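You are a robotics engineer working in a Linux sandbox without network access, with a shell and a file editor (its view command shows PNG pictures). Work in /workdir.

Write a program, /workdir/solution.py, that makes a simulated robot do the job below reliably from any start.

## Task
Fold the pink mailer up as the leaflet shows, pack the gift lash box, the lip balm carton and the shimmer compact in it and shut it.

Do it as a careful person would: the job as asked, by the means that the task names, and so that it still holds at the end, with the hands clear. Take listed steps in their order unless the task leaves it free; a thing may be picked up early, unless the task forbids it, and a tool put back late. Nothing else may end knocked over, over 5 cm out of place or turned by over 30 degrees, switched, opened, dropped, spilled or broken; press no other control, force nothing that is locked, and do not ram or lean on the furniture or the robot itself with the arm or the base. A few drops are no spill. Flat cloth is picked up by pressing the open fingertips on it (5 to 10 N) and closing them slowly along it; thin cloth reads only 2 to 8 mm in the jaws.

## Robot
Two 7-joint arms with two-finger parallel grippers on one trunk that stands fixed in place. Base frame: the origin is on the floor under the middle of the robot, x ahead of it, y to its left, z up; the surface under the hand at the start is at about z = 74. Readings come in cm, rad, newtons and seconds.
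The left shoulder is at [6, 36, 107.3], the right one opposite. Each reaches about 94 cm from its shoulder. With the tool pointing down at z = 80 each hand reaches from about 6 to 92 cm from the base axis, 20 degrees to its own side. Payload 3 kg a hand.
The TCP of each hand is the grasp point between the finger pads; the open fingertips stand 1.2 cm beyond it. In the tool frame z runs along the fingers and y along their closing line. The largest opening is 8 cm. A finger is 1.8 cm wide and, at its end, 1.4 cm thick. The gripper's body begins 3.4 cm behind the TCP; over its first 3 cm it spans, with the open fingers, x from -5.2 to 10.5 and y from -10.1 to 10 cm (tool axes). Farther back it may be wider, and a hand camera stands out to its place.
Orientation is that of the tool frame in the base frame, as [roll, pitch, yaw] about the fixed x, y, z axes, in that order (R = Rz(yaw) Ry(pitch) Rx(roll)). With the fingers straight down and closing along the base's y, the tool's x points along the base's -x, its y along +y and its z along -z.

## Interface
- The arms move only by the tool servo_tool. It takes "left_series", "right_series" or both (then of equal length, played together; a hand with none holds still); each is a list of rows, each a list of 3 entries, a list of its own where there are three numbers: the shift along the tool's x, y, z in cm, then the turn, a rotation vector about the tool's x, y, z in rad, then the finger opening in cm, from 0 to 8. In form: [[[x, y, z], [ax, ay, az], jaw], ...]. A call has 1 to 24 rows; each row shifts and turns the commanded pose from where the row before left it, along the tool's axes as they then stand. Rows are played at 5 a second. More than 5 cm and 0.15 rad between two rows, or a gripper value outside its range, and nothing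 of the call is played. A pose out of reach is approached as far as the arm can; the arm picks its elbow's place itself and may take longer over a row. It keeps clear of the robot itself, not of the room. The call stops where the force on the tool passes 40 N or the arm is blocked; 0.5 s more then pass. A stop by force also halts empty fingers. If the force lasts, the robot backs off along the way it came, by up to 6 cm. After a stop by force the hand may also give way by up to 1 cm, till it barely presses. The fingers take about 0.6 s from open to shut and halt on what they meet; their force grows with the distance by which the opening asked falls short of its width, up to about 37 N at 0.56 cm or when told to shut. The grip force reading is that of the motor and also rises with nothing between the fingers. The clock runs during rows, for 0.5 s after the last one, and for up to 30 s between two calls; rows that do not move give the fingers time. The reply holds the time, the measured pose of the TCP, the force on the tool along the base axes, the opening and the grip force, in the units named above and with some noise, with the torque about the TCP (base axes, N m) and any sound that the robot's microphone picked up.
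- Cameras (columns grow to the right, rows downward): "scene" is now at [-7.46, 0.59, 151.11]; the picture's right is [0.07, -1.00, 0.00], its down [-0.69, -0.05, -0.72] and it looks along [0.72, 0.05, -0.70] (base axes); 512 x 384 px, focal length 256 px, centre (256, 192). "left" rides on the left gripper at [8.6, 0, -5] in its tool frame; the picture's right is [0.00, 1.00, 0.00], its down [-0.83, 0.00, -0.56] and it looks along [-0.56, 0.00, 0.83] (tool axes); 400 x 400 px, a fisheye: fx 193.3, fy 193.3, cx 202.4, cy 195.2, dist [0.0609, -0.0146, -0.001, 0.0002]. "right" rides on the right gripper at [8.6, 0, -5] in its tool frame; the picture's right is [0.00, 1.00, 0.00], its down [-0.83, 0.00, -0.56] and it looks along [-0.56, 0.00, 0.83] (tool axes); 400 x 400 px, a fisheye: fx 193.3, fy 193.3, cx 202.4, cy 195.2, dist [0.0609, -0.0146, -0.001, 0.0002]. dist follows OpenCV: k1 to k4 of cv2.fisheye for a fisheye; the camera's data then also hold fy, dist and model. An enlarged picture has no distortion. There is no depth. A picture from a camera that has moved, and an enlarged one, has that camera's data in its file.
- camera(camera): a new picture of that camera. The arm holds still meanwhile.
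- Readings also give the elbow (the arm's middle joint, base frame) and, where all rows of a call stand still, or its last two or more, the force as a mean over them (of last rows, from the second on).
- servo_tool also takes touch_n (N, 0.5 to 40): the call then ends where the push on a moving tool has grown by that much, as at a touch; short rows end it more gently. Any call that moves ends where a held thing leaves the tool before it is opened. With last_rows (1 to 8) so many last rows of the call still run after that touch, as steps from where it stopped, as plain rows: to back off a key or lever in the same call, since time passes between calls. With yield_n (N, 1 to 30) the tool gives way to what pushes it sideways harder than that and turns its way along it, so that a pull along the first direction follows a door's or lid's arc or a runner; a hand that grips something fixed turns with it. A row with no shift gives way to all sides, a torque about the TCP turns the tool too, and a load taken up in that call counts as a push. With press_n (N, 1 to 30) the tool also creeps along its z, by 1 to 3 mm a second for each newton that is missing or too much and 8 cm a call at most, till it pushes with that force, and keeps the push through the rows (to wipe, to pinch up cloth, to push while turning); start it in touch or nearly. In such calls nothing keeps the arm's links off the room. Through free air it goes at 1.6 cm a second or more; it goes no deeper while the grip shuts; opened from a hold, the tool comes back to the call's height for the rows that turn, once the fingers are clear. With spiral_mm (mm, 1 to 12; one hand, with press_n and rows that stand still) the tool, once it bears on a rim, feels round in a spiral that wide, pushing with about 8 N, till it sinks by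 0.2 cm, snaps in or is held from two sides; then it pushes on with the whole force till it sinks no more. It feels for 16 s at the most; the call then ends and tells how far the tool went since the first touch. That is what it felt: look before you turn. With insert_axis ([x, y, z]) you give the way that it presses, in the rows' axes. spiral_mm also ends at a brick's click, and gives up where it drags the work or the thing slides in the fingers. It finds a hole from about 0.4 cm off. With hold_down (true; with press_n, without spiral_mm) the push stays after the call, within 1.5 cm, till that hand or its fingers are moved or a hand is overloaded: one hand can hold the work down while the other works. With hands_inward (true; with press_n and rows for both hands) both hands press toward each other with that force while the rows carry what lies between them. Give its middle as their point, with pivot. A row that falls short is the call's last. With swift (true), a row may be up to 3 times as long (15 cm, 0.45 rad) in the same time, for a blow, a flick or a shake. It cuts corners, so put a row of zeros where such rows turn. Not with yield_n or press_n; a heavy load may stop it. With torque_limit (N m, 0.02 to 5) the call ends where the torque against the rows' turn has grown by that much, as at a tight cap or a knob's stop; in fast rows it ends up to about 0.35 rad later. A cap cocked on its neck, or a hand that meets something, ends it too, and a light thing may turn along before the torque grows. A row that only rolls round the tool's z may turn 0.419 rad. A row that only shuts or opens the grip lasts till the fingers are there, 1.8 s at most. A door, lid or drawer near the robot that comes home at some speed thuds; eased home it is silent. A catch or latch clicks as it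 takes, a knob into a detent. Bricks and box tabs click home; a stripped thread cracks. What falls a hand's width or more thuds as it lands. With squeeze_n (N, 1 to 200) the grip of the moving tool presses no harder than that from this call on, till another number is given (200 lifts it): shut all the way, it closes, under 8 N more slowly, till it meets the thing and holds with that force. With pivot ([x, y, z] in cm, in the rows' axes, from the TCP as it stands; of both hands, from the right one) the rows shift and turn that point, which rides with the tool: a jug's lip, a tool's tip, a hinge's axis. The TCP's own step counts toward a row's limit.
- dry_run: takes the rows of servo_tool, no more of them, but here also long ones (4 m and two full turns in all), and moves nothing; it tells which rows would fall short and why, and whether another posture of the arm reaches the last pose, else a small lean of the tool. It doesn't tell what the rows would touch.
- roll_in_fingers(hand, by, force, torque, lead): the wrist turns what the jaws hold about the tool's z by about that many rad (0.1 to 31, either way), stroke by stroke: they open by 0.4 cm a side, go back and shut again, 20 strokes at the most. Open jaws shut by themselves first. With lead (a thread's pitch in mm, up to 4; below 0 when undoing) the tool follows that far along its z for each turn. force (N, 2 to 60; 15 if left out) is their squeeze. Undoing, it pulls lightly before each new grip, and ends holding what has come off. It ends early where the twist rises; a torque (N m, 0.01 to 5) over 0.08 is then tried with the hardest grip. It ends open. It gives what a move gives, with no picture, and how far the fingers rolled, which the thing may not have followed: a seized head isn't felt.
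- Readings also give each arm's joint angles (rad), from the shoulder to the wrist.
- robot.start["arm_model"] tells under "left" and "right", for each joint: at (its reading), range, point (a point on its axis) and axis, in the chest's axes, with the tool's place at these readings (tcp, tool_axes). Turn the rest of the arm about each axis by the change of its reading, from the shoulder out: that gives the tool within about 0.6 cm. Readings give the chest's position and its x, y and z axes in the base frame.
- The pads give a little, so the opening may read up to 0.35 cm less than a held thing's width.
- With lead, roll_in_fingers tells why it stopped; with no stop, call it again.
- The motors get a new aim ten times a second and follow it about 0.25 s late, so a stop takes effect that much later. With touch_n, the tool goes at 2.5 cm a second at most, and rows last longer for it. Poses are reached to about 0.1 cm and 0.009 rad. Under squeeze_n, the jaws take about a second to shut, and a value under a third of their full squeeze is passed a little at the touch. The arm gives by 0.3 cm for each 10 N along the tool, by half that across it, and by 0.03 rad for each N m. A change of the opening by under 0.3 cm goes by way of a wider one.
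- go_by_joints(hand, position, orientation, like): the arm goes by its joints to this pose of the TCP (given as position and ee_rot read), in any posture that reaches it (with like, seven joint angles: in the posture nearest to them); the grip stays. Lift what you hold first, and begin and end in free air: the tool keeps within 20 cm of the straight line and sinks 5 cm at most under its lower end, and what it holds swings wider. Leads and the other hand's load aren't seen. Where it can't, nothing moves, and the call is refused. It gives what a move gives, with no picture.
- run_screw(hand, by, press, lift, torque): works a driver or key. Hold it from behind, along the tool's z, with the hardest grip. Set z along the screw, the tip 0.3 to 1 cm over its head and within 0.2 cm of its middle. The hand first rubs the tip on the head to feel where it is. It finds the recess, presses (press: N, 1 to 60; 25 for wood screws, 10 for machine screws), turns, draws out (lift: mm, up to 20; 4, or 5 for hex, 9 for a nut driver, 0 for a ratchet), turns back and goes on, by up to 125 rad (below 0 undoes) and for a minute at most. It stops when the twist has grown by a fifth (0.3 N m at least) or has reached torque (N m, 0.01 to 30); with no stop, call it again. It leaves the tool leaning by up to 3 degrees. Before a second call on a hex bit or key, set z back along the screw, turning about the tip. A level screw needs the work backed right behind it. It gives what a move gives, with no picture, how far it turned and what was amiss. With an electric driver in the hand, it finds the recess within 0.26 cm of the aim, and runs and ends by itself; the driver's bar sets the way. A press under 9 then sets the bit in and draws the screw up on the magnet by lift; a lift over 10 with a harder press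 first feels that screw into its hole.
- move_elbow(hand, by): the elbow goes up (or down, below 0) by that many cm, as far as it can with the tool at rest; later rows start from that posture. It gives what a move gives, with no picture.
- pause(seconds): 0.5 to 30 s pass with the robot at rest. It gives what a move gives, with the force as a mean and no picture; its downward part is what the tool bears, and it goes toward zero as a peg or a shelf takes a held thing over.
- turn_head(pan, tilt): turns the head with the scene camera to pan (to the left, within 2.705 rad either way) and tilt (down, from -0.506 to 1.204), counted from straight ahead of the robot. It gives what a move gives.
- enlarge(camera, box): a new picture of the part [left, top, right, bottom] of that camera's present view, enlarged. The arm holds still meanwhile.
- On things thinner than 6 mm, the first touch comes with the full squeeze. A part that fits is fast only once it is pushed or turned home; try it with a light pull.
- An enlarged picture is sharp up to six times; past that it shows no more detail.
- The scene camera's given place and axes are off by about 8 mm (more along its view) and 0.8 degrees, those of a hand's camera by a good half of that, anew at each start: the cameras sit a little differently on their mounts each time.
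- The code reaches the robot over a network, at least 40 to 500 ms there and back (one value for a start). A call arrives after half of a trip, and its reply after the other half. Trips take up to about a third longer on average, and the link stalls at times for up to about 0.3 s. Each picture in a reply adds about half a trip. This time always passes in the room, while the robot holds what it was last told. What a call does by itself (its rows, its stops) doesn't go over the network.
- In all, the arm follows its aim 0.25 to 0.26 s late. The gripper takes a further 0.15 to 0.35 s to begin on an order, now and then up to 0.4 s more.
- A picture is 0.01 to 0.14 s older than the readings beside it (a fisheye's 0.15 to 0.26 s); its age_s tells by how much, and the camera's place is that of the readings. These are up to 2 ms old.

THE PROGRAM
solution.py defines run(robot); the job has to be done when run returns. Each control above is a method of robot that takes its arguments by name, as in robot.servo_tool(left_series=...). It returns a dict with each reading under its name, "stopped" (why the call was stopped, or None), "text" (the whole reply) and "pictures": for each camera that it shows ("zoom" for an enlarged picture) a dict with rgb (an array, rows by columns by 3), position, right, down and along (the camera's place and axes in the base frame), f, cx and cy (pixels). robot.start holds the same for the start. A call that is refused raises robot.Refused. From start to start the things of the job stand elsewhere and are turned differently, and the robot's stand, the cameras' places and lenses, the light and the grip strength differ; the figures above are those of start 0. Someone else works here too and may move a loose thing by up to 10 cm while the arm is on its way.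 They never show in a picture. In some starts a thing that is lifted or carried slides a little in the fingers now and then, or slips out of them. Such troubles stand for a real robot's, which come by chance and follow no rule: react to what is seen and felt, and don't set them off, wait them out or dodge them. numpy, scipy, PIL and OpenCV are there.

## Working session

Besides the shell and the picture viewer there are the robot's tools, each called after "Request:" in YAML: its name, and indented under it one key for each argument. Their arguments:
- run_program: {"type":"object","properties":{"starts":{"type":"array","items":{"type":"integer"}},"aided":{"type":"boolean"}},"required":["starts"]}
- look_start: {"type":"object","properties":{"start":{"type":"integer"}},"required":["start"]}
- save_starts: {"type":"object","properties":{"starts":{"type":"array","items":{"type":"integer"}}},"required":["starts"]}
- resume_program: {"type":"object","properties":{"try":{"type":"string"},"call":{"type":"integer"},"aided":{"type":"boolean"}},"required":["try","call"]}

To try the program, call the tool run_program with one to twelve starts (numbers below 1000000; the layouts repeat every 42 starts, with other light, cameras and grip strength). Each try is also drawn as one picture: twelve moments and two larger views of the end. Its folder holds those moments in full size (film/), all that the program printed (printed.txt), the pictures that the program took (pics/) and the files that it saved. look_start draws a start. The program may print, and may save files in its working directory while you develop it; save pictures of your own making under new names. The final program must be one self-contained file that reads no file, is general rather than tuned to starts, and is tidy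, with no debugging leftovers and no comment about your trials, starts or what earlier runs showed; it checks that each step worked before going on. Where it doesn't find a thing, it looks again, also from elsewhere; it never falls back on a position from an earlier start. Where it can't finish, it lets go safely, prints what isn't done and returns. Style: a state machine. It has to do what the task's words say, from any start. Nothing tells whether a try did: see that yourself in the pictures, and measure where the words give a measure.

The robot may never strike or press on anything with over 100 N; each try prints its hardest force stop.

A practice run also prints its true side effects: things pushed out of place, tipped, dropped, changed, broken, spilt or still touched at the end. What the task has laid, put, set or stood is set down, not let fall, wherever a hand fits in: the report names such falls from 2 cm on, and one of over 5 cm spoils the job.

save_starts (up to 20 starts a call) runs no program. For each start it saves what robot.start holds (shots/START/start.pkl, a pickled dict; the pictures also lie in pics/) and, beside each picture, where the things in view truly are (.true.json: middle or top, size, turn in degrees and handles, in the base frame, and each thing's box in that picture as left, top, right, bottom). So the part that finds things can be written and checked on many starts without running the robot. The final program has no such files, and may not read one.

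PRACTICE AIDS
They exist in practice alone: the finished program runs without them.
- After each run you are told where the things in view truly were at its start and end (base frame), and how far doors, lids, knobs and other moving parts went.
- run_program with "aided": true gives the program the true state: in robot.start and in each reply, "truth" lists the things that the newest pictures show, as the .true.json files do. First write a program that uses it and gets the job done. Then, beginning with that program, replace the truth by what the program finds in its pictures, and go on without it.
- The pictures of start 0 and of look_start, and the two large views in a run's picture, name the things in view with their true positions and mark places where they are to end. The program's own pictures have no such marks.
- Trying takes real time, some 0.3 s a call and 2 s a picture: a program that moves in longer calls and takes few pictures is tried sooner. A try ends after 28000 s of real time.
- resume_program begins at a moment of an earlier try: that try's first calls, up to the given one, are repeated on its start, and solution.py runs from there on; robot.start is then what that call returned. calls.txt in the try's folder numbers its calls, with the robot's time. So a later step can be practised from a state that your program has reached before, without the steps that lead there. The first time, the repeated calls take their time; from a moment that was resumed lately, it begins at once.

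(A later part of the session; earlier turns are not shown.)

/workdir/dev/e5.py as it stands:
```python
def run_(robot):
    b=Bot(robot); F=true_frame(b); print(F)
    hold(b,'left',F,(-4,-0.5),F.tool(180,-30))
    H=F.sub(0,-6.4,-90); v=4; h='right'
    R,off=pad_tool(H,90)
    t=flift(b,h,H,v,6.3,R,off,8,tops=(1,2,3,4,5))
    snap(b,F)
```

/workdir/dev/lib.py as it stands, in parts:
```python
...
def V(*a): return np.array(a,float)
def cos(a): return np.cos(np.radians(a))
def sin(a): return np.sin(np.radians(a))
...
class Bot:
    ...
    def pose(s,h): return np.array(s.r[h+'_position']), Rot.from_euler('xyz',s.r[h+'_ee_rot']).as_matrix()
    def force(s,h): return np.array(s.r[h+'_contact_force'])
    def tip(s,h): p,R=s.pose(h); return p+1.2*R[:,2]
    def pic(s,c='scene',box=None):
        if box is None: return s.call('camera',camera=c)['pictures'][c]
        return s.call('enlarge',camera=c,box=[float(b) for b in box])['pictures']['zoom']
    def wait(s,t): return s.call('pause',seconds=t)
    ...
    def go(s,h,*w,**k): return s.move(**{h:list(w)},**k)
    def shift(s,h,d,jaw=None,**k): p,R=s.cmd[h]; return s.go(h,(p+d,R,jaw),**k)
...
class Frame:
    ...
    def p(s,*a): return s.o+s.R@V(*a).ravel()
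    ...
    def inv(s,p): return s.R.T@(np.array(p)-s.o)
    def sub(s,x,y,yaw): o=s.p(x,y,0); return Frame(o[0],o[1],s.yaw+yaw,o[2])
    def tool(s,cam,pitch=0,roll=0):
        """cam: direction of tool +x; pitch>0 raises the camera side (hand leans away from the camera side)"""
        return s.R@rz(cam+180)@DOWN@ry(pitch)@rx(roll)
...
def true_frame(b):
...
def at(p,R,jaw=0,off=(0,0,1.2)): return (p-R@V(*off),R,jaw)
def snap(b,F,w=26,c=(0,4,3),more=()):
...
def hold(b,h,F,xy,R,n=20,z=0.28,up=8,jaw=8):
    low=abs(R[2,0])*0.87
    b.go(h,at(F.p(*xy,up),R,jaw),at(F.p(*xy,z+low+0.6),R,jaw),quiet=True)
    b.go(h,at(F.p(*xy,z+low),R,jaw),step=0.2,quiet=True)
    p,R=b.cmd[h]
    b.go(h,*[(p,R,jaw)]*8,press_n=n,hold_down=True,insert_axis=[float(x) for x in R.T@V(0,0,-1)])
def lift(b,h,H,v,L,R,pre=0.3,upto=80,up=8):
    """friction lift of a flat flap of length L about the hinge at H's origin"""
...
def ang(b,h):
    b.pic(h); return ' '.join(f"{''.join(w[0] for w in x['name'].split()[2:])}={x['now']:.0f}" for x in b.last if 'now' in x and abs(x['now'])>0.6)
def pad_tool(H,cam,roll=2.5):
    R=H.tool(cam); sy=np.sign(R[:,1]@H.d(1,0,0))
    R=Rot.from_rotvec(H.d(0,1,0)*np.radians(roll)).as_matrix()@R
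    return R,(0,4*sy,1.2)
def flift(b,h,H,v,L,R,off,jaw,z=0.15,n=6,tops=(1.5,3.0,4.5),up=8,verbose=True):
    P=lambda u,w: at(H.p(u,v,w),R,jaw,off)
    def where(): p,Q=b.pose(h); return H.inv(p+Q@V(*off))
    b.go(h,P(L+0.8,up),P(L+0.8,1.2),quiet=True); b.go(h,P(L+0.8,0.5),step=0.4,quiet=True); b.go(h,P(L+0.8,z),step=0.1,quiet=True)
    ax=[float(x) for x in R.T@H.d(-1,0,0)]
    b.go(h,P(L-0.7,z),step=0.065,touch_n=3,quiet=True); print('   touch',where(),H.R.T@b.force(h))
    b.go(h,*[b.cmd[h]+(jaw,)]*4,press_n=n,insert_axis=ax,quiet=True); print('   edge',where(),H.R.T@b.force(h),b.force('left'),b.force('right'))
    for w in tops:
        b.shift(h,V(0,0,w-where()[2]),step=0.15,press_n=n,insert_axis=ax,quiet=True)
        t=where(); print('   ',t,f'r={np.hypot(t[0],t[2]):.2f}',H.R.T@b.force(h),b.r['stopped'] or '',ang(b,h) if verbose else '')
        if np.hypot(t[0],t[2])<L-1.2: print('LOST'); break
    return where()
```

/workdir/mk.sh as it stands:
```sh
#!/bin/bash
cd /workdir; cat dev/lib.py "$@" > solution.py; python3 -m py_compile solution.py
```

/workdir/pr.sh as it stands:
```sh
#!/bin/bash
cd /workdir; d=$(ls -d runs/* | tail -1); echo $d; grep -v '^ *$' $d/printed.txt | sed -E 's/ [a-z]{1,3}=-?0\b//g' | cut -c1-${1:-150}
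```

```bash
cd /workdir && python3 - <<'E'
s=open('/workdir/dev/lib.py').read()
s=s.replace("""    b.go(h,*[b.cmd[h]+(jaw,)]*4,press_n=n""","""    u=where()[0]; b.go(h,P(u+0.1,z),P(u+0.1,z-0.2),P(u-0.15,z-0.2),step=0.1,quiet=True); print('   seat',where(),H.R.T@b.force(h))
    b.go(h,*[b.cmd[h]+(jaw,)]*4,press_n=n""")
open('/workdir/dev/lib.py','w').write(s)
E
sed -i 's/tops=(1,2,3,4,5)/tops=(0.4,0.7,1,2,3,4,5)/' dev/e5.py; ./mk.sh dev/e5.py
```

```text
(no output)
```

Request:
resume_program:
  try: "runs/019_start1"
  call: 0
  aided: true

```text
refused: call: 1 to 14 in that try
```

```bash
cd /workdir && ./pr.sh 150
```

```text
runs/019_start1
Frame(55.93,10.00,-85.50)
#3 t=7.9 l e [-0.07 -0.09  0.04] 0.1d F [-4.3, -0.2, 19.9] w 8.02 
   touch [6.23 4.   0.25] [0.05 0.7  0.3 ]
   edge [6.09 4.03 0.19] [ 3.96 -0.71  0.8 ] [-1.5 -0.1 18.9] [-4.   0.4  0.8]
    [5.44 4.06 1.06] r=5.55 [-0.49  0.14 -0.5 ]  fw=1
    [3.89 4.04 1.95] r=4.35 [-0.36  0.53  0.3 ]  fw=1
LOST
   snap#14 [56.1, 10.0, 74.1] -85.0 tilt 0 fw=1
```

Request:
run_program:
  starts: [1]
  aided: true

```text
start 1: the program ran to its end; ended at 33 s after 19 calls; force stops 0; side effects: pr box is still touched; picture: runs/020_start1/film.png
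truly, at the start (base frame, cm): pink mailer middle [55.9, 10.0, 74.1], turned -86.0 degrees; gift lash box middle [69.8, -24.9, 75.4], turned -7.0 degrees; pink mailer inside top [56.3, 10.0, 74.3], turned -86.0 degrees; lip balm carton middle [61.1, -23.9, 75.4], turned -7.0 degrees; shimmer compact middle [52.4, -22.8, 75.4], turned -97.0 degrees; pink mailer left back ear middle [64.3, 23.5, 74.1], turned to 0.0 degrees (shut 90.0, open 0.0); pink mailer left lid wing middle [74.1, 23.0, 74.1], turned to 0.0 degrees (shut 90.0, open 0.0); pink mailer left outer wall middle [54.9, 23.4, 74.1], turned to 0.0 degrees (shut 90.0, open 0.0); pink mailer left wall top middle [54.6, 26.9, 74.1], turned to 0.0 degrees (shut 90.0, open 0.0); pink mailer left inner wall middle [54.4, 30.3, 74.1], turned to 0.0 degrees (shut 90.0, open 0.0); pink mailer back wall middle [65.5, 10.7, 74.1], turned to -0.0 degrees (shut 90.0, open 0.0); pink mailer lid middle [74.8, 11.5, 74.1], turned to 0.0 degrees (shut 90.0, open 0.0); gift board middle [61.1, -23.9, 74.3], turned -97.0 degrees; pink mailer left front ear middle [45.6, 22.1, 74.1], turned to -0.0 degrees (shut 90.0, open 0.0); pink mailer tuck flap middle [83.8, 12.2, 74.1], turned to -0.0 degrees (shut 90.0, open 0.0); pink mailer front wall middle [46.5, 9.2, 74.1], turned to 0.0 degrees (shut 90.0, open 0.0)
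truly, at the end (base frame, cm): pink mailer middle [56.1, 10.0, 74.1], turned -85.0 degrees; gift lash box middle [69.8, -24.9, 75.4], turned -7.0 degrees; pink mailer inside top [56.5, 10.1, 74.3], turned -85.0 degrees; lip balm carton middle [61.1, -23.9, 75.4], turned -7.0 degrees; shimmer compact middle [52.4, -22.8, 75.4], turned -97.0 degrees; pink mailer front wall middle [46.6, 9.2, 74.2], turned to 1.1 degrees (shut 90.0, open 0.0); pink mailer left outer wall middle [55.0, 23.5, 74.2], turned to 0.0 degrees (shut 90.0, open 0.0); pink mailer right front ear middle [47.8, -3.6, 74.2], turned to 0.0 degrees (shut 90.0, open 0.0); pink mailer back wall middle [65.7, 10.9, 74.1], turned to 0.0 degrees (shut 90.0, open 0.0); pink mailer right outer wall middle [57.3, -3.4, 74.1], turned to 0.0 degrees (shut 90.0, open 0.0); pink mailer left front ear middle [45.6, 22.0, 74.2], turned to 0.0 degrees (shut 90.0, open 0.0); pink mailer left wall top middle [54.7, 27.0, 74.2], turned to -0.0 degrees (shut 90.0, open 0.0); pink mailer left back ear middle [64.4, 23.7, 74.2], turned to 0.0 degrees (shut 90.0, open 0.0); pink mailer right wall top middle [57.6, -6.9, 74.2], turned to 0.0 degrees (shut 90.0, open 0.0); pink mailer left inner wall middle [54.4, 30.4, 74.2], turned to -0.0 degrees (shut 90.0, open 0.0); pink mailer right inner wall middle [57.9, -10.3, 74.2], turned to -0.0 degrees (shut 90.0, open 0.0)
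truly, parts that move: pink mailer left back ear turns from 90 (shut) to 0 (open) degrees: 0 at the start, 0 to 0 on the way, 0 at the end; pink mailer left lid wing turns from 90 (shut) to 0 (open) degrees: 0 at the start, 0 to 0 on the way, 0 at the end; pink mailer left outer wall turns from 90 (shut) to 0 (open) degrees: 0 at the start, 0 to 0 on the way, 0 at the end; pink mailer left wall top turns from 90 (shut) to 0 (open) degrees: 0 at the start, 0 to 0 on the way, -0 at the end; pink mailer left inner wall turns from 90 (shut) to 0 (open) degrees: 0 at the start, 0 to 0 on the way, -0 at the end; pink mailer back wall turns from 90 (shut) to 0 (open) degrees: -0 at the start, -0 to -0 on the way, 0 at the end; pink mailer lid turns from 90 (shut) to 0 (open) degrees: 0 at the start, 0 to 0 on the way, -0 at the end; pink mailer left front ear turns from 90 (shut) to 0 (open) degrees: -0 at the start, -0 to -0 on the way, 0 at the end
```

```bash
cd /workdir && ./pr.sh 150
```

```text
runs/020_start1
Frame(55.93,10.00,-85.50)
#3 t=7.9 l e [-0.05 -0.1   0.04] 0.2d F [-3.6, -0.5, 20.0] w 8.02 
   touch [6.25 4.   0.22] [-0.32 -0.28  0.  ]
   seat [6.24 4.07 0.08] [4.27 0.67 2.9 ]
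   edge [6.22 4.07 0.07] [6.51 1.19 4.3 ] [-2.4  0.9 19.8] [-6.4 -1.7  4.3]
    [6.13 4.12 0.14] r=6.13 [4.88 0.82 0.3 ]  fw=1
    [5.76 4.1  0.85] r=5.82 [ 0.42  1.47 -0.1 ]  fw=1
    [5.35 4.12 1.02] r=5.44 [-1.13  0.89  0.2 ]  fw=1
    [3.8  4.09 2.  ] r=4.29 [ 0.04 -0.81 -0.1 ]  fw=1
LOST
   snap#19 [56.1, 10.0, 74.1] -85.0 tilt 0 fw=1
```

```bash
cd /workdir && cat > dev/e7.py <<'E'
def trial(b,h,H,v,L,R,off,jaw,pre,z,ws):
    P=lambda u,w: at(H.p(u,v,w),R,jaw,off)
    def where(): p,Q=b.pose(h); return H.inv(p+Q@V(*off))
    b.go(h,P(L+0.8,1.0),quiet=True); b.go(h,P(L+0.8,z),step=0.15,quiet=True)
    b.go(h,P(L-0.7,z),step=0.065,touch_n=3,quiet=True)
    u=where()[0]; print('trial',off,pre,where())
    b.go(h,P(u+.1,z),P(u+.1,z-0.17),P(u-pre,z-0.17),step=0.1,quiet=True)
    for w in ws:
        uu=u-pre-(L-np.sqrt(L*L-w*w))
        b.go(h,P(uu,z-0.17+w),step=0.1,quiet=True); b.wait(1.0); f=H.R.T@b.r[h+'_mean force']; t=where(); b.pic(h)
        print('   ',w,t,f,[x['now'] for x in b.last if x['name'].endswith('front wall')])
        if f[0]<0.6: break
    b.go(h,P(L+1,3.5),quiet=True)
def run_(robot):
    b=Bot(robot); F=true_frame(b); print(F)
    hold(b,'left',F,(0,4),F.tool(90,-30),n=22)
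    H=F.sub(0,-6.4,-90); v=3; h='right'
    R=F.tool(-90)
    b.go(h,at(H.p(9,v,8),R))
    ws=(0,0.1,0.2,0.3,0.4,0.5,0.6,0.8,1.0,1.4,2,3)
    trial(b,h,H,v,6.3,R,(-0.87,0,1.2),0,0.2,0.15,ws)
    trial(b,h,H,v,6.3,R,(-0.87,0,1.2),0,0.6,0.15,ws)
    snap(b,F)
E
./mk.sh dev/e7.py
```

```text
(no output)
```

Request:
run_program:
  starts: [1]
  aided: true

```text
start 1: the program ran to its end; ended at 109 s after 74 calls; force stops 0; side effects: pr box is still touched; picture: runs/021_start1/film.png
truly, at the start (base frame, cm): pink mailer middle [55.9, 10.0, 74.1], turned -86.0 degrees; gift lash box middle [69.8, -24.9, 75.4], turned -7.0 degrees; pink mailer inside top [56.3, 10.0, 74.3], turned -86.0 degrees; lip balm carton middle [61.1, -23.9, 75.4], turned -7.0 degrees; shimmer compact middle [52.4, -22.8, 75.4], turned -97.0 degrees; pink mailer left back ear middle [64.3, 23.5, 74.1], turned to 0.0 degrees (shut 90.0, open 0.0); pink mailer left lid wing middle [74.1, 23.0, 74.1], turned to 0.0 degrees (shut 90.0, open 0.0); pink mailer left outer wall middle [54.9, 23.4, 74.1], turned to 0.0 degrees (shut 90.0, open 0.0); pink mailer left wall top middle [54.6, 26.9, 74.1], turned to 0.0 degrees (shut 90.0, open 0.0); pink mailer left inner wall middle [54.4, 30.3, 74.1], turned to 0.0 degrees (shut 90.0, open 0.0); pink mailer back wall middle [65.5, 10.7, 74.1], turned to -0.0 degrees (shut 90.0, open 0.0); pink mailer lid middle [74.8, 11.5, 74.1], turned to 0.0 degrees (shut 90.0, open 0.0); gift board middle [61.1, -23.9, 74.3], turned -97.0 degrees; pink mailer left front ear middle [45.6, 22.1, 74.1], turned to -0.0 degrees (shut 90.0, open 0.0); pink mailer tuck flap middle [83.8, 12.2, 74.1], turned to -0.0 degrees (shut 90.0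, open 0.0); pink mailer front wall middle [46.5, 9.2, 74.1], turned to 0.0 degrees (shut 90.0, open 0.0)
truly, at the end (base frame, cm): pink mailer middle [56.5, 9.9, 74.1], turned -85.0 degrees; gift lash box middle [69.8, -24.9, 75.4], turned -7.0 degrees; pink mailer inside top [56.9, 10.0, 74.3], turned -85.0 degrees; lip balm carton middle [61.1, -23.9, 75.4], turned -7.0 degrees; shimmer compact middle [52.4, -22.8, 75.4], turned -97.0 degrees; pink mailer back wall middle [66.0, 10.7, 74.1], turned to 0.0 degrees (shut 90.0, open 0.0); pink mailer front wall middle [47.0, 9.1, 74.2], turned to 1.7 degrees (shut 90.0, open 0.0); pink mailer right front ear middle [48.1, -3.7, 74.2], turned to -0.1 degrees (shut 90.0, open 0.0); pink mailer right back ear middle [66.9, -2.1, 74.2], turned to 0.1 degrees (shut 90.0, open 0.0); pink mailer left back ear middle [64.8, 23.5, 74.2], turned to 0.0 degrees (shut 90.0, open 0.0); pink mailer right outer wall middle [57.6, -3.5, 74.2], turned to 0.2 degrees (shut 90.0, open 0.0); pink mailer left outer wall middle [55.4, 23.4, 74.2], turned to 0.2 degrees (shut 90.0, open 0.0); pink mailer lid middle [75.4, 11.5, 74.2], turned to -0.0 degrees (shut 90.0, open 0.0); pink mailer left front ear middle [46.1, 22.0, 74.2], turned to -0.1 degrees (shut 90.0, open 0.0); pink mailer right wall top middle [57.9, -7.0, 74.2], turned to -0.0 degrees (shut 90.0, open 0.0); pink mailer left wall top middle [55.1, 26.9, 74.2], turned to -0.0 degrees (shut 90.0, open 0.0)
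truly, parts that move: pink mailer left back ear turns from 90 (shut) to 0 (open) degrees: 0 at the start, 0 to 0 on the way, 0 at the end; pink mailer left lid wing turns from 90 (shut) to 0 (open) degrees: 0 at the start, 0 to 0 on the way, 0 at the end; pink mailer left outer wall turns from 90 (shut) to 0 (open) degrees: 0 at the start, 0 to 0.5 on the way, 0.2 at the end; pink mailer left wall top turns from 90 (shut) to 0 (open) degrees: 0 at the start, 0 to 0 on the way, -0 at the end; pink mailer left inner wall turns from 90 (shut) to 0 (open) degrees: 0 at the start, 0 to 0 on the way, 0 at the end; pink mailer back wall turns from 90 (shut) to 0 (open) degrees: -0 at the start, -0 to 3.3 on the way, 0 at the end; pink mailer lid turns from 90 (shut) to 0 (open) degrees: 0 at the start, 0 to 0 on the way, -0 at the end; pink mailer left front ear turns from 90 (shut) to 0 (open) degrees: -0 at the start, -0.1 to -0 on the way, -0.1 at the end
```

```bash
cd /workdir && ./pr.sh 150
```

```text
runs/021_start1
Frame(55.93,10.00,-85.50)
#4 t=11.1 l e [ 0.04 -0.03  0.03] 0.2d F [-8.5, 4.3, 21.7] w 8.02 
#5 t=14.9 r e [-0.17  0.06 -0.21] 0.4d F [-0.6, -0.3, 0.6] w 0.01 
trial (-0.87, 0, 1.2) 0.2 [6.22 3.09 0.14]
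    0 [6.19 2.97 0.04] [3.7  0.86 3.21] [-0.0]
    0.1 [6.17 2.97 0.04] [ 3.1  -0.12  0.65] [0.0]
    0.2 [6.17 2.98 0.15] [ 2.55 -0.13 -0.52] [0.7]
    0.3 [6.13 3.   0.25] [ 2.73  0.11 -0.57] [1.6]
    0.4 [6.12 2.99 0.41] [ 2.62  0.28 -0.29] [2.2]
    0.5 [6.12 2.95 0.56] [ 2.84  0.13 -0.29] [2.6]
    0.6 [6.04 2.94 0.66] [-0.03  0.15  0.12] [1.0]
trial (-0.87, 0, 1.2) 0.6 [6.13 2.9  0.19]
    0 [6.02 3.09 0.04] [11.43  2.58  5.94] [0.7]
    0.1 [6.   3.08 0.04] [10.8   2.22  3.81] [0.7]
    0.2 [5.97 3.07 0.05] [9.84 1.59 1.05] [0.8]
    0.3 [5.95 3.08 0.1 ] [ 7.45  1.   -0.43] [1.2]
    0.4 [5.93 3.07 0.18] [ 7.3   0.72 -0.85] [2.0]
    0.5 [5.93 3.09 0.24] [ 7.41  0.86 -0.9 ] [2.7]
    0.6 [5.91 3.06 0.39] [ 6.96  0.84 -1.1 ] [3.8]
    0.8 [5.87 3.09 0.61] [ 6.21 -0.63 -1.47] [5.9]
    1.0 [5.84 3.1  0.85] [ 6.82 -0.45 -1.42] [7.5]
    1.4 [5.8  3.12 1.16] [ 8.55  0.02 -1.47] [8.7]
    2 [5.7  3.1  1.74] [ 8.89  1.41 -1.64] [10.7]
    3 [5.34 3.12 2.75] [13.67  1.43 -0.18] [16.8]
   snap#74 [56.5, 9.9, 74.1] -85.0 tilt 0 fw=2
```

```bash
cd /workdir
cat > dev/e7.py <<'E'
def fw(b,h): b.pic(h); return [x['now'] for x in b.last if x['name'].endswith('front wall')]
def run_(robot):
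    b=Bot(robot); F=true_frame(b); print(F)
    hold(b,'left',F,(-3,1),F.tool(90,-35),n=22)
    H=F.sub(0,-6.4,-90); v=3.5; h='right'; L=6.3; z=0.15; pre=0.6; off=(-0.87,0,1.2)
    R=F.tool(-90)
    P=lambda u,w: at(H.p(u,v,w),R,0,off)
    def where(): p,Q=b.pose(h); return H.inv(p+Q@V(*off))
    def log(a,u0):
        b.wait(1.0); f=H.R.T@b.r[h+'_mean force']; t=where()
        print('   ',a,t,f,f'M={(-f[2]*(t[0]-u0)+f[0]*(t[2]-.14))/100:.3f}',fw(b,h),b.force('left'))
    b.go(h,P(L+0.8,8),P(L+0.8,1.0),quiet=True); b.go(h,P(L+0.8,z),step=0.15,quiet=True)
    b.go(h,P(L-0.7,z),step=0.065,touch_n=3,quiet=True)
    u=where()[0]; print(where()); u0=u-L
    b.go(h,P(u+.1,z),P(u+.1,0),P(u-pre,0),step=0.1,quiet=True)
    a0=0
    for a in (5,10,15,20,25,30,40,50,60,70):
        b.go(h,*[P(u0+(L-pre)*cos(t),0.1+(L-pre/2)*sin(t)) for t in np.linspace(a0,a,4)[1:]],quiet=True); a0=a; log(a,u0)
    b.go(h,P(u0+3.5,5.6),P(u0+4.5,3),quiet=True)
    b.shift('left',V(0,0,6)); b.go('left',at(F.p(-12.5,0,7),F.tool(180,-30),8)); snap(b,F); F=true_frame(b); H=F.sub(0,-6.4,-90)
    hold(b,'left',F,(-8,0),F.tool(180,-30),n=20)
    for a in (40,55,70,85,100,115,130,150,150,150,135,120,105,90,75):
        b.go(h,P(4.8*cos(a)+.14*sin(a),.14+4.8*sin(a)-.14*cos(a)),step=0.5,quiet=True); log(a,0)
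    snap(b,F)
E
./mk.sh dev/e7.py
```

```text
(no output)
```

Request:
run_program:
  starts: [1]
  aided: true

```text
start 1: the program ran to its end; ended at 130 s after 92 calls; force stops 0; side effects: pr box is still touched; picture: runs/022_start1/film.png
truly, at the start (base frame, cm): pink mailer middle [55.9, 10.0, 74.1], turned -86.0 degrees; gift lash box middle [69.8, -24.9, 75.4], turned -7.0 degrees; pink mailer inside top [56.3, 10.0, 74.3], turned -86.0 degrees; lip balm carton middle [61.1, -23.9, 75.4], turned -7.0 degrees; shimmer compact middle [52.4, -22.8, 75.4], turned -97.0 degrees; pink mailer left back ear middle [64.3, 23.5, 74.1], turned to 0.0 degrees (shut 90.0, open 0.0); pink mailer left lid wing middle [74.1, 23.0, 74.1], turned to 0.0 degrees (shut 90.0, open 0.0); pink mailer left outer wall middle [54.9, 23.4, 74.1], turned to 0.0 degrees (shut 90.0, open 0.0); pink mailer left wall top middle [54.6, 26.9, 74.1], turned to 0.0 degrees (shut 90.0, open 0.0); pink mailer left inner wall middle [54.4, 30.3, 74.1], turned to 0.0 degrees (shut 90.0, open 0.0); pink mailer back wall middle [65.5, 10.7, 74.1], turned to -0.0 degrees (shut 90.0, open 0.0); pink mailer lid middle [74.8, 11.5, 74.1], turned to 0.0 degrees (shut 90.0, open 0.0); gift board middle [61.1, -23.9, 74.3], turned -97.0 degrees; pink mailer left front ear middle [45.6, 22.1, 74.1], turned to -0.0 degrees (shut 90.0, open 0.0); pink mailer tuck flap middle [83.8, 12.2, 74.1], turned to -0.0 degrees (shut 90.0, open 0.0); pink mailer front wall middle [46.5, 9.2, 74.1], turned to 0.0 degrees (shut 90.0, open 0.0)
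truly, at the end (base frame, cm): pink mailer middle [56.3, 10.0, 74.1], turned -85.0 degrees; gift lash box middle [69.8, -24.9, 75.4], turned -7.0 degrees; pink mailer inside top [56.7, 10.0, 74.3], turned -85.0 degrees; lip balm carton middle [61.1, -23.9, 75.4], turned -7.0 degrees; shimmer compact middle [52.4, -22.8, 75.4], turned -97.0 degrees; pink mailer left outer wall middle [55.2, 23.4, 74.2], turned to 0.1 degrees (shut 90.0, open 0.0); pink mailer front wall middle [46.9, 9.2, 74.2], turned to 0.4 degrees (shut 90.0, open 0.0); pink mailer left wall top middle [55.0, 26.9, 74.2], turned to -0.0 degrees (shut 90.0, open 0.0); pink mailer left back ear middle [64.7, 23.6, 74.2], turned to 0.0 degrees (shut 90.0, open 0.0); pink mailer left front ear middle [45.9, 22.0, 74.2], turned to 0.0 degrees (shut 90.0, open 0.0); pink mailer right front ear middle [48.0, -3.6, 74.2], turned to -0.0 degrees (shut 90.0, open 0.0); pink mailer left inner wall middle [54.7, 30.3, 74.2], turned to -0.0 degrees (shut 90.0, open 0.0); pink mailer back wall middle [65.9, 10.8, 74.1], turned to 0.0 degrees (shut 90.0, open 0.0); pink mailer right outer wall middle [57.5, -3.5, 74.2], turned to -0.0 degrees (shut 90.0, open 0.0); pink mailer right wall top middle [57.7, -6.9, 74.2], turned to -0.0 degrees (shut 90.0, open 0.0); pink mailer left lid wing middle [74.4, 23.1, 74.1], turned to 0.0 degrees (shut 90.0, open 0.0)
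truly, parts that move: pink mailer left back ear turns from 90 (shut) to 0 (open) degrees: 0 at the start, 0 to 0 on the way, 0 at the end; pink mailer left lid wing turns from 90 (shut) to 0 (open) degrees: 0 at the start, 0 to 0 on the way, 0 at the end; pink mailer left outer wall turns from 90 (shut) to 0 (open) degrees: 0 at the start, 0 to 0.1 on the way, 0.1 at the end; pink mailer left wall top turns from 90 (shut) to 0 (open) degrees: 0 at the start, 0 to 0 on the way, -0 at the end; pink mailer left inner wall turns from 90 (shut) to 0 (open) degrees: 0 at the start, 0 to 0 on the way, -0 at the end; pink mailer back wall turns from 90 (shut) to 0 (open) degrees: -0 at the start, -0 to -0 on the way, 0 at the end; pink mailer lid turns from 90 (shut) to 0 (open) degrees: 0 at the start, 0 to 0 on the way, -0 at the end; pink mailer left front ear turns from 90 (shut) to 0 (open) degrees: -0 at the start, -0 to -0 on the way, 0 at the end
```

```bash
cd /workdir && ./pr.sh 150
```

```text
runs/022_start1
Frame(55.93,10.00,-85.50)
#4 t=11.1 l e [ 0.08 -0.04  0.03] 0.1d F [-7.4, 4.6, 22.5] w 8.02 
[6.24 3.51 0.21]
    5 [5.92 3.57 0.34] [ 7.27  0.31 -0.83] M=0.064 [2.8] [ 0.2  0.7 20.7]
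    10 [5.63 3.58 1.  ] [ 0.14 -0.01 -0.35] M=0.021 [0.4] [-0.8  0.7 21. ]
    15 [5.41 3.66 1.54] [0.29 0.07 0.11] M=-0.002 [0.4] [-2.   2.  21.7]
    20 [5.34 3.54 2.04] [-0.07 -0.08 -0.04] M=0.001 [0.4] [-1.2  0.7 22.2]
    25 [5.09 3.58 2.54] [-0.11  0.07 -0.08] M=0.001 [0.4] [-1.4  0.5 20.1]
    30 [4.81 3.5  3.03] [ 0.02 -0.04  0.02] M=-0.000 [0.4] [-1.3  1.8 21.3]
    40 [4.32 3.49 3.86] [-0.16 -0.15  0.14] M=-0.012 [0.4] [-2.9  0.4 21.6]
    50 [3.61 3.46 4.66] [ 0.12  0.   -0.15] M=0.011 [0.4] [-2.  -0.4 21.3]
    60 [2.82 3.49 5.25] [ 0.09 -0.16 -0.06] M=0.006 [0.4] [-1.8  0.4 21.3]
    70 [1.82 3.5  5.67] [ 0.17 -0.01  0.32] M=0.003 [0.4] [-0.7  1.1 21.3]
#40 t=64.7 l e [-0.14 -0.08 -0.99] 0.1d F [-0.2, -0.7, 0.8] w 8.02 
#41 t=68.2 l e [-0.05  0.21  0.04] 0.3d F [-0.6, 0.4, -0.3] w 8.02 
   snap#43 [56.3, 10.0, 74.1] -85.0 tilt 0
#46 t=74.8 l e [0.05 0.08 0.02] 0.2d F [-5.0, -0.6, 19.2] w 8.01 
    40 [3.83 3.56 3.  ] [ 0.25  0.13 -0.06] M=0.010 [0.4] [-4.8  0.3 18.8]
    55 [2.95 3.58 3.88] [-0.03 -0.09  0.11] M=-0.004 [0.4] [-4.  -0.4 19.6]
    70 [1.86 3.55 4.51] [ 0.19  0.24 -0.2 ] M=0.012 [0.4] [-4.1  0.  18.5]
    85 [0.52 3.49 4.9 ] [ 0.03  0.06 -0.03] M=0.001 [0.4] [-4.1  0.  19.1]
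    100 [-0.69  3.56  4.86] [-0.12  0.03  0.1 ] M=-0.005 [0.4] [-4.8 -0.4 19.7]
    115 [-1.86  3.64  4.49] [ 0.26  0.01 -0.03] M=0.011 [0.4] [-3.8  0.8 18.6]
    130 [-2.99  3.66  3.8 ] [-0.17 -0.09  0.01] M=-0.006 [0.4] [-4.1 -0.8 17.8]
    150 [-4.1   3.64  2.6 ] [-0.14  0.16  0.01] M=-0.003 [0.4] [-2.9 -2.  20.2]
    150 [-4.11  3.64  2.6 ] [ 0.18 -0.04 -0.19] M=-0.003 [0.4] [-2.7 -1.3 21.2]
    150 [-4.1   3.64  2.6 ] [ 0.23  0.06 -0.02] M=0.005 [0.4] [-2.5 -0.8 21.1]
    135 [-3.29  3.69  3.5 ] [-0.04  0.01 -0.06] M=-0.003 [0.4] [-2.2 -0.9 20.5]
    120 [-2.25  3.63  4.24] [-0.25 -0.06 -0.11] M=-0.013 [0.4] [-2.6 -0.8 21.1]
    105 [-1.1   3.62  4.73] [-0.03 -0.1   0.06] M=-0.001 [0.4] [-2.4 -0.5 21.6]
    90 [0.16 3.51 4.84] [ 0.13  0.11 -0.07] M=0.006 [0.4] [-2.3 -0.8 20.8]
    75 [1.36 3.53 4.64] [-0.16 -0.17 -0.12] M=-0.005 [0.4] [-1.8 -0.8 21. ]
   snap#92 [56.3, 10.0, 74.1] -85.0 tilt 0
```

```bash
cd /workdir && cat > dev/e7.py <<'E'
def run_(robot):
    b=Bot(robot); F=true_frame(b); print(F)
    hold(b,'left',F,(-3,3),F.tool(90,-35),n=24)
    H=F.sub(0,-6.4,-90); v=3.5; h='right'; L=6.3; z=0.15; pre=0.5
    for name,(R,off),jaw in (('xface',(F.tool(-90),(-0.87,0,1.2)),0),('pad',pad_tool(H,90),8)):
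        P=lambda u,w,v=3.5: at(H.p(u,v,w),R,jaw,off)
        def where(): p,Q=b.pose(h); return H.inv(p+Q@V(*off))
        def log(a):
            b.wait(1.0); f=H.R.T@b.r[h+'_mean force']; t=where(); print('   ',name,a,t,f,b.r[h+'_ft_torque'],F.inv(b.tip('left')))
        b.go(h,P(L+0.8,6),P(L+0.8,1.0),quiet=True); b.go(h,P(L+0.8,z),step=0.15,quiet=True)
        b.go(h,P(L-0.7,z),step=0.065,touch_n=3,quiet=True)
        u=where()[0]; log('touch')
        b.go(h,P(u+.1,z),P(u+.1,0.08),P(u-pre,0.08),step=0.1,quiet=True); log('pre')
        for vv in (3.8,4.1,4.5,5,5.5,4.5,3.5):
            b.go(h,P(u-pre,0.08,vv),step=0.15,quiet=True); log(vv)
        b.go(h,P(L+0.8,0.3),P(L+0.8,4),quiet=True)
    R=F.tool(-90); off=(0,0,1.2); jaw=0
    for name,u,z0 in (('card',3,.28),('table',8.5,0)):
        b.go(h,P(u,3),P(u,z0+.4),quiet=True); b.go(h,P(u,z0-.25),step=.1,quiet=True); log('press')
        for vv in (3.8,4.1,4.5,5,5.5,4.5,3.5):
            b.go(h,P(u,z0-.25,vv),step=0.15,quiet=True); log(vv)
        b.go(h,P(u,3),quiet=True)
    snap(b,F)
E
./mk.sh dev/e7.py
```

```text
(no output)
```

Request:
run_program:
  starts: [1]
  aided: true

```text
start 1: the program ran to its end; ended at 159 s after 84 calls; force stops 1, the hardest at 40 N; side effects: pr box is still touched; picture: runs/023_start1/film.png
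truly, at the start (base frame, cm): pink mailer middle [55.9, 10.0, 74.1], turned -86.0 degrees; gift lash box middle [69.8, -24.9, 75.4], turned -7.0 degrees; pink mailer inside top [56.3, 10.0, 74.3], turned -86.0 degrees; lip balm carton middle [61.1, -23.9, 75.4], turned -7.0 degrees; shimmer compact middle [52.4, -22.8, 75.4], turned -97.0 degrees; pink mailer left back ear middle [64.3, 23.5, 74.1], turned to 0.0 degrees (shut 90.0, open 0.0); pink mailer left lid wing middle [74.1, 23.0, 74.1], turned to 0.0 degrees (shut 90.0, open 0.0); pink mailer left outer wall middle [54.9, 23.4, 74.1], turned to 0.0 degrees (shut 90.0, open 0.0); pink mailer left wall top middle [54.6, 26.9, 74.1], turned to 0.0 degrees (shut 90.0, open 0.0); pink mailer left inner wall middle [54.4, 30.3, 74.1], turned to 0.0 degrees (shut 90.0, open 0.0); pink mailer back wall middle [65.5, 10.7, 74.1], turned to -0.0 degrees (shut 90.0, open 0.0); pink mailer lid middle [74.8, 11.5, 74.1], turned to 0.0 degrees (shut 90.0, open 0.0); gift board middle [61.1, -23.9, 74.3], turned -97.0 degrees; pink mailer left front ear middle [45.6, 22.1, 74.1], turned to -0.0 degrees (shut 90.0, open 0.0); pink mailer tuck flap middle [83.8, 12.2, 74.1], turned to -0.0 degrees (shut 90.0, open 0.0); pink mailer front wall middle [46.5, 9.2, 74.1], turned to 0.0 degrees (shut 90.0, open 0.0)
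truly, at the end (base frame, cm): pink mailer middle [56.4, 9.9, 74.1], turned -85.0 degrees; gift lash box middle [69.8, -24.9, 75.4], turned -7.0 degrees; pink mailer inside top [56.8, 9.9, 74.3], turned -85.0 degrees; lip balm carton middle [61.1, -23.9, 75.4], turned -7.0 degrees; shimmer compact middle [52.4, -22.8, 75.4], turned -97.0 degrees; pink mailer back wall middle [65.9, 10.7, 74.2], turned to 0.0 degrees (shut 90.0, open 0.0); pink mailer front wall middle [46.9, 9.1, 74.2], turned to 0.0 degrees (shut 90.0, open 0.0); pink mailer left outer wall middle [55.3, 23.4, 74.2], turned to 0.0 degrees (shut 90.0, open 0.0); pink mailer left back ear middle [64.7, 23.5, 74.2], turned to 0.0 degrees (shut 90.0, open 0.0); pink mailer right front ear middle [48.1, -3.7, 74.2], turned to 0.0 degrees (shut 90.0, open 0.0); pink mailer left wall top middle [55.0, 26.8, 74.2], turned to -0.0 degrees (shut 90.0, open 0.0); pink mailer lid middle [75.3, 11.5, 74.2], turned to -0.0 degrees (shut 90.0, open 0.0); pink mailer left front ear middle [45.9, 21.9, 74.2], turned to 0.0 degrees (shut 90.0, open 0.0); pink mailer right back ear middle [66.8, -2.1, 74.2], turned to 0.0 degrees (shut 90.0, open 0.0); pink mailer right outer wall middle [57.5, -3.5, 74.2], turned to 0.0 degrees (shut 90.0, open 0.0); pink mailer left lid wing middle [74.4, 23.0, 74.2], turned to 0.0 degrees (shut 90.0, open 0.0)
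truly, parts that move: pink mailer left back ear turns from 90 (shut) to 0 (open) degrees: 0 at the start, 0 to 0 on the way, 0 at the end; pink mailer left lid wing turns from 90 (shut) to 0 (open) degrees: 0 at the start, 0 to 0 on the way, 0 at the end; pink mailer left outer wall turns from 90 (shut) to 0 (open) degrees: 0 at the start, 0 to 0 on the way, 0 at the end; pink mailer left wall top turns from 90 (shut) to 0 (open) degrees: 0 at the start, 0 to 0 on the way, -0 at the end; pink mailer left inner wall turns from 90 (shut) to 0 (open) degrees: 0 at the start, 0 to 0 on the way, -0 at the end; pink mailer back wall turns from 90 (shut) to 0 (open) degrees: -0 at the start, -0 to -0 on the way, 0 at the end; pink mailer lid turns from 90 (shut) to 0 (open) degrees: 0 at the start, 0 to 0 on the way, -0 at the end; pink mailer left front ear turns from 90 (shut) to 0 (open) degrees: -0 at the start, -0 to -0 on the way, 0 at the end
```

```bash
cd /workdir && ./pr.sh 150
```

```text
runs/023_start1
Frame(55.93,10.00,-85.50)
#4 t=11.2 l e [0.15 0.01 0.03] 0.2d F [-6.0, 4.0, 23.5] w 8.02 
    xface touch [6.25 3.48 0.28] [ 0.32 -0.19  0.03] [0.02, 0.03, 0.02] [-2.94  3.19  0.79]
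    xface pre [6.05 3.61 0.04] [9.5  3.55 3.32] [-0.01, 0.07, -0.01] [-2.94  3.32  0.78]
    xface 3.8 [6.01 3.72 0.03] [ 6.74 -3.07  2.76] [0.0, 0.03, 0.03] [-2.91  3.36  0.78]
    xface 4.1 [5.96 3.97 0.03] [ 4.36 -3.08  2.05] [-0.01, 0.03, 0.05] [-2.91  3.37  0.79]
    xface 4.5 [5.94 4.39 0.04] [ 5.59 -3.42  1.93] [0.03, 0.06, -0.01] [-2.9   3.39  0.79]
    xface 5 [5.9  5.07 0.03] [ 3.31 -1.12  0.18] [-0.02, 0.05, 0.03] [-2.89  3.4   0.79]
    xface 5.5 [5.88 5.41 0.02] [ 3.51 -3.17  2.28] [-0.02, 0.03, -0.01] [-2.88  3.41  0.79]
    xface 4.5 [5.83 4.69 0.03] [7.23 6.22 4.78] [-0.07, 0.01, -0.02] [-2.94  3.49  0.79]
    xface 3.5 [5.87 3.6  0.04] [4.29 2.6  3.07] [-0.05, 0.0, 0.0] [-2.94  3.5   0.79]
    pad touch [6.96 3.58 0.1 ] [0.19 0.19 0.26] [0.0, 0.04, 0.05] [-2.94  3.5   0.79]
    pad pre [6.44 3.49 0.11] [-0.14  0.    0.07] [0.02, 0.0, 0.01] [-2.94  3.5   0.79]
    pad 3.8 [6.44 3.7  0.1 ] [ 0.88 -1.78  1.91] [0.01, 0.14, -0.1] [-2.94  3.5   0.79]
    pad 4.1 [6.42 4.02 0.09] [ 0.42 -1.5   2.4 ] [-0.05, 0.12, -0.09] [-2.94  3.5   0.79]
    pad 4.5 [6.47 4.48 0.11] [-1.09 -1.72  2.47] [0.01, 0.16, -0.06] [-2.94  3.5   0.79]
    pad 5 [6.44 4.87 0.08] [ 0.5  -2.65  2.5 ] [0.02, 0.13, -0.16] [-2.94  3.5   0.79]
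    pad 5.5 [6.45 5.39 0.09] [ 0.44 -2.75  2.75] [0.06, 0.17, -0.18] [-2.94  3.5   0.79]
    pad 4.5 [6.47 4.59 0.13] [-0.    0.21  0.08] [-0.01, -0.03, 0.01] [-2.94  3.5   0.79]
    pad 3.5 [6.42 3.61 0.09] [-1.08  0.64  2.52] [-0.01, 0.09, 0.01] [-2.94  3.5   0.79]
    card press [2.93 3.63 0.33] [0.59 1.03 3.64] [0.0, 0.02, 0.04] [-2.93  3.5   0.79]
    card 3.8 [2.96 3.72 0.34] [-0.33 -1.97  3.  ] [0.01, 0.0, 0.02] [-2.93  3.5   0.79]
    card 4.1 [3.01 4.   0.33] [ 0.02 -2.39  3.36] [0.05, 0.03, 0.0] [-2.93  3.5   0.79]
    card 4.5 [2.97 4.3  0.3 ] [ 0.71 -3.5   4.96] [0.05, 0.01, -0.05] [-2.93  3.5   0.79]
    card 5 [2.94 4.88 0.31] [ 1.07 -3.44  4.6 ] [0.01, 0.03, -0.01] [-2.93  3.5   0.79]
    card 5.5 [2.93 5.54 0.33] [ 0.62 -2.3   3.47] [0.01, 0.06, -0.02] [-2.93  3.5   0.79]
    card 4.5 [2.81 4.74 0.33] [-0.78  3.78  5.27] [-0.02, 0.0, -0.06] [-2.93  3.5   0.79]
    card 3.5 [2.82 3.79 0.31] [-0.51  3.86  5.43] [-0.04, 0.01, 0.0] [-2.93  3.49  0.79]
    table press [8.49 3.57 0.02] [0.38 0.8  4.59] [0.0, 0.04, -0.01] [-2.93  3.49  0.79]
    table 3.8 [8.47 3.66 0.02] [-0.45 -2.96  3.18] [0.01, 0.04, -0.05] [-2.93  3.49  0.79]
    table 4.1 [8.46 4.07 0.04] [ 1.03 -2.75  3.99] [-0.01, 0.05, -0.03] [-2.93  3.49  0.79]
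    table 4.5 [8.53 4.51 0.02] [ 1.94 -2.4   5.07] [-0.02, 0.04, 0.0] [-2.93  3.49  0.79]
    table 5 [8.5  5.04 0.02] [ 1.49 -3.08  4.35] [0.01, 0.05, -0.05] [-2.93  3.49  0.79]
    table 5.5 [8.42 5.53 0.02] [ 1.77 -3.28  5.23] [0.03, 0.07, -0.06] [-2.93  3.49  0.79]
#78 t=149.8 r e [ 0.23 -0.9   0.28] 0.3d F [-2.8, -11.6, 12.3] w 0.01 stopped in row 6 (right hand): the force on the tool passed its limit 
    table 4.5 [8.35 5.29 0.02] [ 0.07 -0.05  0.13] [0.04, -0.02, 0.0] [-2.94  3.51  0.82]
    table 3.5 [8.37 3.47 0.02] [-0.4   5.75  7.02] [0.01, 0.05, 0.01] [-2.93  3.51  0.82]
   snap#84 [56.4, 9.9, 74.1] -85.0 tilt 0
```

```bash
cd /workdir
python3 - <<'E'
s=open('/workdir/dev/lib.py').read()
a=s.index('def flift(')
s=s[:a]+'''def lift(b,h,H,v,L,R,off=(-0.87,0,1.2),jaw=0,z=0.06,n=14,up=8,top=None,upto=85,log=False):
    P=lambda u,w: at(H.p(u,v,w),R,jaw,off)
    def where(): p,Q=b.pose(h); return H.inv(p+Q@V(*off))
    def fu(): return H.R.T@b.force(h)
    b.go(h,P(L+0.7,up),P(L+0.7,1.2),quiet=True); b.go(h,P(L+0.7,0.5),step=0.4,quiet=True)
    u=L-0.35; b.go(h,P(L+0.7,z),P(u,z),step=0.1,quiet=True)
    for i in range(4):
        f=fu()[0]; print('   press',where(),fu())
        if f>n-2.5: break
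        u-=np.clip((n-f)/20,0.15,0.5); b.go(h,P(u,z),step=0.1,quiet=True)
    e=where()[0]; d=e-u; top=top or L-1.4
    def Q(a): return P(e-L+L*cos(a)-np.interp(a,[0,15,45],[d,d,0.2]),min(top,0.1+L*sin(a)))
    for A in (np.arange(1,13,0.8),np.arange(14,31,1.5),np.arange(33,upto+1,4)):
        b.go(h,*[Q(a) for a in A],quiet=True); print('    lift',f'{A[-1]:.0f}',where(),fu(),b.r['stopped'] or '',ang(b,h) if log else '')
'''
open('/workdir/dev/lib.py','w').write(s)
E
cat > dev/e7.py <<'E'
def fw(b,h): b.pic(h); return [x['now'] for x in b.last if x['name'].endswith('front wall')]
def run_(robot):
    b=Bot(robot); F=true_frame(b); print(F)
    hold(b,'left',F,(-2,2),F.tool(90,-35),n=22)
    H=F.sub(0,-6.4,-90); v=3.5; h='right'; L=6.3; off=(-0.87,0,1.2)
    R=F.tool(-90)
    P=lambda u,w: at(H.p(u,v,w),R,0,off)
    def where(): p,Q=b.pose(h); return H.inv(p+Q@V(*off))
    def log(a,u0):
        b.wait(1.0); f=H.R.T@b.r[h+'_mean force']; t=where()
        print('   ',a,t,f,f'M={(-f[2]*(t[0]-u0)+f[0]*(t[2]-.14))/100:.3f}',fw(b,h))
    lift(b,h,H,v,L,R,upto=70,log=True)
    log(70,0)
    if fw(b,h)[0]<30: return
    b.go(h,P(5.5,4.0),quiet=True)
    b.shift('left',V(0,0,6)); b.go('left',at(F.p(-12.5,0,7),F.tool(180,-30),8)); snap(b,F); F=true_frame(b); H=F.sub(0,-6.4,-90); print(F)
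    hold(b,'left',F,(-19,-2),F.tool(180,0),n=20)
    for a in (55,70,85,100,115,130,150,150,150,135,120,105,90,75):
        b.go(h,P(4.8*cos(a)+.14*sin(a),.14+4.8*sin(a)-.14*cos(a)),step=0.5,quiet=True); log(a,0)
    snap(b,F)
E
./mk.sh dev/e7.py
```

```text
(no output)
```

Request:
run_program:
  starts: [1]
  aided: true

```text
start 1: the program ran to its end; ended at 43 s after 20 calls; force stops 1, the hardest at 40 N; side effects: pr box is still touched; picture: runs/024_start1/film.png
truly, at the start (base frame, cm): pink mailer middle [55.9, 10.0, 74.1], turned -86.0 degrees; gift lash box middle [69.8, -24.9, 75.4], turned -7.0 degrees; pink mailer inside top [56.3, 10.0, 74.3], turned -86.0 degrees; lip balm carton middle [61.1, -23.9, 75.4], turned -7.0 degrees; shimmer compact middle [52.4, -22.8, 75.4], turned -97.0 degrees; pink mailer left back ear middle [64.3, 23.5, 74.1], turned to 0.0 degrees (shut 90.0, open 0.0); pink mailer left lid wing middle [74.1, 23.0, 74.1], turned to 0.0 degrees (shut 90.0, open 0.0); pink mailer left outer wall middle [54.9, 23.4, 74.1], turned to 0.0 degrees (shut 90.0, open 0.0); pink mailer left wall top middle [54.6, 26.9, 74.1], turned to 0.0 degrees (shut 90.0, open 0.0); pink mailer left inner wall middle [54.4, 30.3, 74.1], turned to 0.0 degrees (shut 90.0, open 0.0); pink mailer back wall middle [65.5, 10.7, 74.1], turned to -0.0 degrees (shut 90.0, open 0.0); pink mailer lid middle [74.8, 11.5, 74.1], turned to 0.0 degrees (shut 90.0, open 0.0); gift board middle [61.1, -23.9, 74.3], turned -97.0 degrees; pink mailer left front ear middle [45.6, 22.1, 74.1], turned to -0.0 degrees (shut 90.0, open 0.0); pink mailer tuck flap middle [83.8, 12.2, 74.1], turned to -0.0 degrees (shut 90.0, open 0.0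); pink mailer front wall middle [46.5, 9.2, 74.1], turned to 0.0 degrees (shut 90.0, open 0.0)
truly, at the end (base frame, cm): pink mailer middle [58.2, 10.1, 74.1], turned -85.0 degrees; gift lash box middle [69.8, -24.9, 75.4], turned -7.0 degrees; pink mailer inside top [58.6, 10.1, 74.3], turned -85.0 degrees; lip balm carton middle [61.1, -23.9, 75.4], turned -7.0 degrees; shimmer compact middle [52.4, -22.8, 75.4], turned -97.0 degrees; pink mailer front wall middle [48.7, 9.3, 74.2], turned to 0.6 degrees (shut 90.0, open 0.0); pink mailer back wall middle [67.7, 10.9, 74.1], turned to 0.0 degrees (shut 90.0, open 0.0); pink mailer right front ear middle [49.9, -3.5, 74.2], turned to 0.0 degrees (shut 90.0, open 0.0); pink mailer left outer wall middle [57.0, 23.5, 74.2], turned to 0.0 degrees (shut 90.0, open 0.0); pink mailer left back ear middle [66.4, 23.7, 74.2], turned to 0.0 degrees (shut 90.0, open 0.0); pink mailer left front ear middle [47.7, 22.1, 74.2], turned to 0.0 degrees (shut 90.0, open 0.0); pink mailer right outer wall middle [59.3, -3.4, 74.2], turned to 0.0 degrees (shut 90.0, open 0.0); pink mailer left wall top middle [56.7, 27.0, 74.2], turned to -0.0 degrees (shut 90.0, open 0.0); pink mailer right back ear middle [68.7, -1.9, 74.2], turned to 0.0 degrees (shut 90.0, open 0.0); pink mailer right wall top middle [59.7, -6.8, 74.2], turned to -0.0 degrees (shut 90.0, open 0.0); pink mailer lid middle [77.1, 11.7, 74.1], turned to -0.0 degrees (shut 90.0, open 0.0)
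truly, parts that move: pink mailer left back ear turns from 90 (shut) to 0 (open) degrees: 0 at the start, 0 to 0 on the way, 0 at the end; pink mailer left lid wing turns from 90 (shut) to 0 (open) degrees: 0 at the start, 0 to 0 on the way, 0 at the end; pink mailer left outer wall turns from 90 (shut) to 0 (open) degrees: 0 at the start, 0 to 0.1 on the way, 0 at the end; pink mailer left wall top turns from 90 (shut) to 0 (open) degrees: 0 at the start, 0 to 0 on the way, -0 at the end; pink mailer left inner wall turns from 90 (shut) to 0 (open) degrees: 0 at the start, 0 to 0 on the way, -0 at the end; pink mailer back wall turns from 90 (shut) to 0 (open) degrees: -0 at the start, -0 to -0 on the way, 0 at the end; pink mailer lid turns from 90 (shut) to 0 (open) degrees: 0 at the start, 0 to 0.1 on the way, -0 at the end; pink mailer left front ear turns from 90 (shut) to 0 (open) degrees: -0 at the start, -0 to -0 on the way, 0 at the end
```

```bash
cd /workdir && ./pr.sh 150
```

```text
runs/024_start1
Frame(55.93,10.00,-85.50)
#4 t=11.2 l e [ 0.1  -0.02  0.03] 0.2d F [-7.2, 4.5, 22.5] w 8.02 
   press [6.2  3.5  0.04] [5.94 1.54 1.5 ]
#8 t=22.1 r e [-0.57 -0.02 -0.02] 0.3d F [-0.5, -1.0, -0.8] w 0.02 stopped in row 3 (left hand): the force on the tool passed its limit a
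   press [6.13 3.47 0.04] [ 0.58  0.96 -0.8 ]
   press [5.02 3.52 0.03] [ 2.18 -0.37  0.3 ]
   press [4.49 3.47 0.06] [ 1.26 -0.5   1.1 ]
    lift 12 [3.89 3.52 1.43] [0.13 0.39 0.4 ]  
    lift 30 [3.07 3.51 3.34] [0.07 0.9  0.  ]  
    lift 69 [-0.31  3.45  4.9 ] [-1.26  0.5  -0.2 ]  
    70 [-0.29  3.44  4.9 ] [-0.02  0.22  0.14] M=-0.001 [0.6]
```

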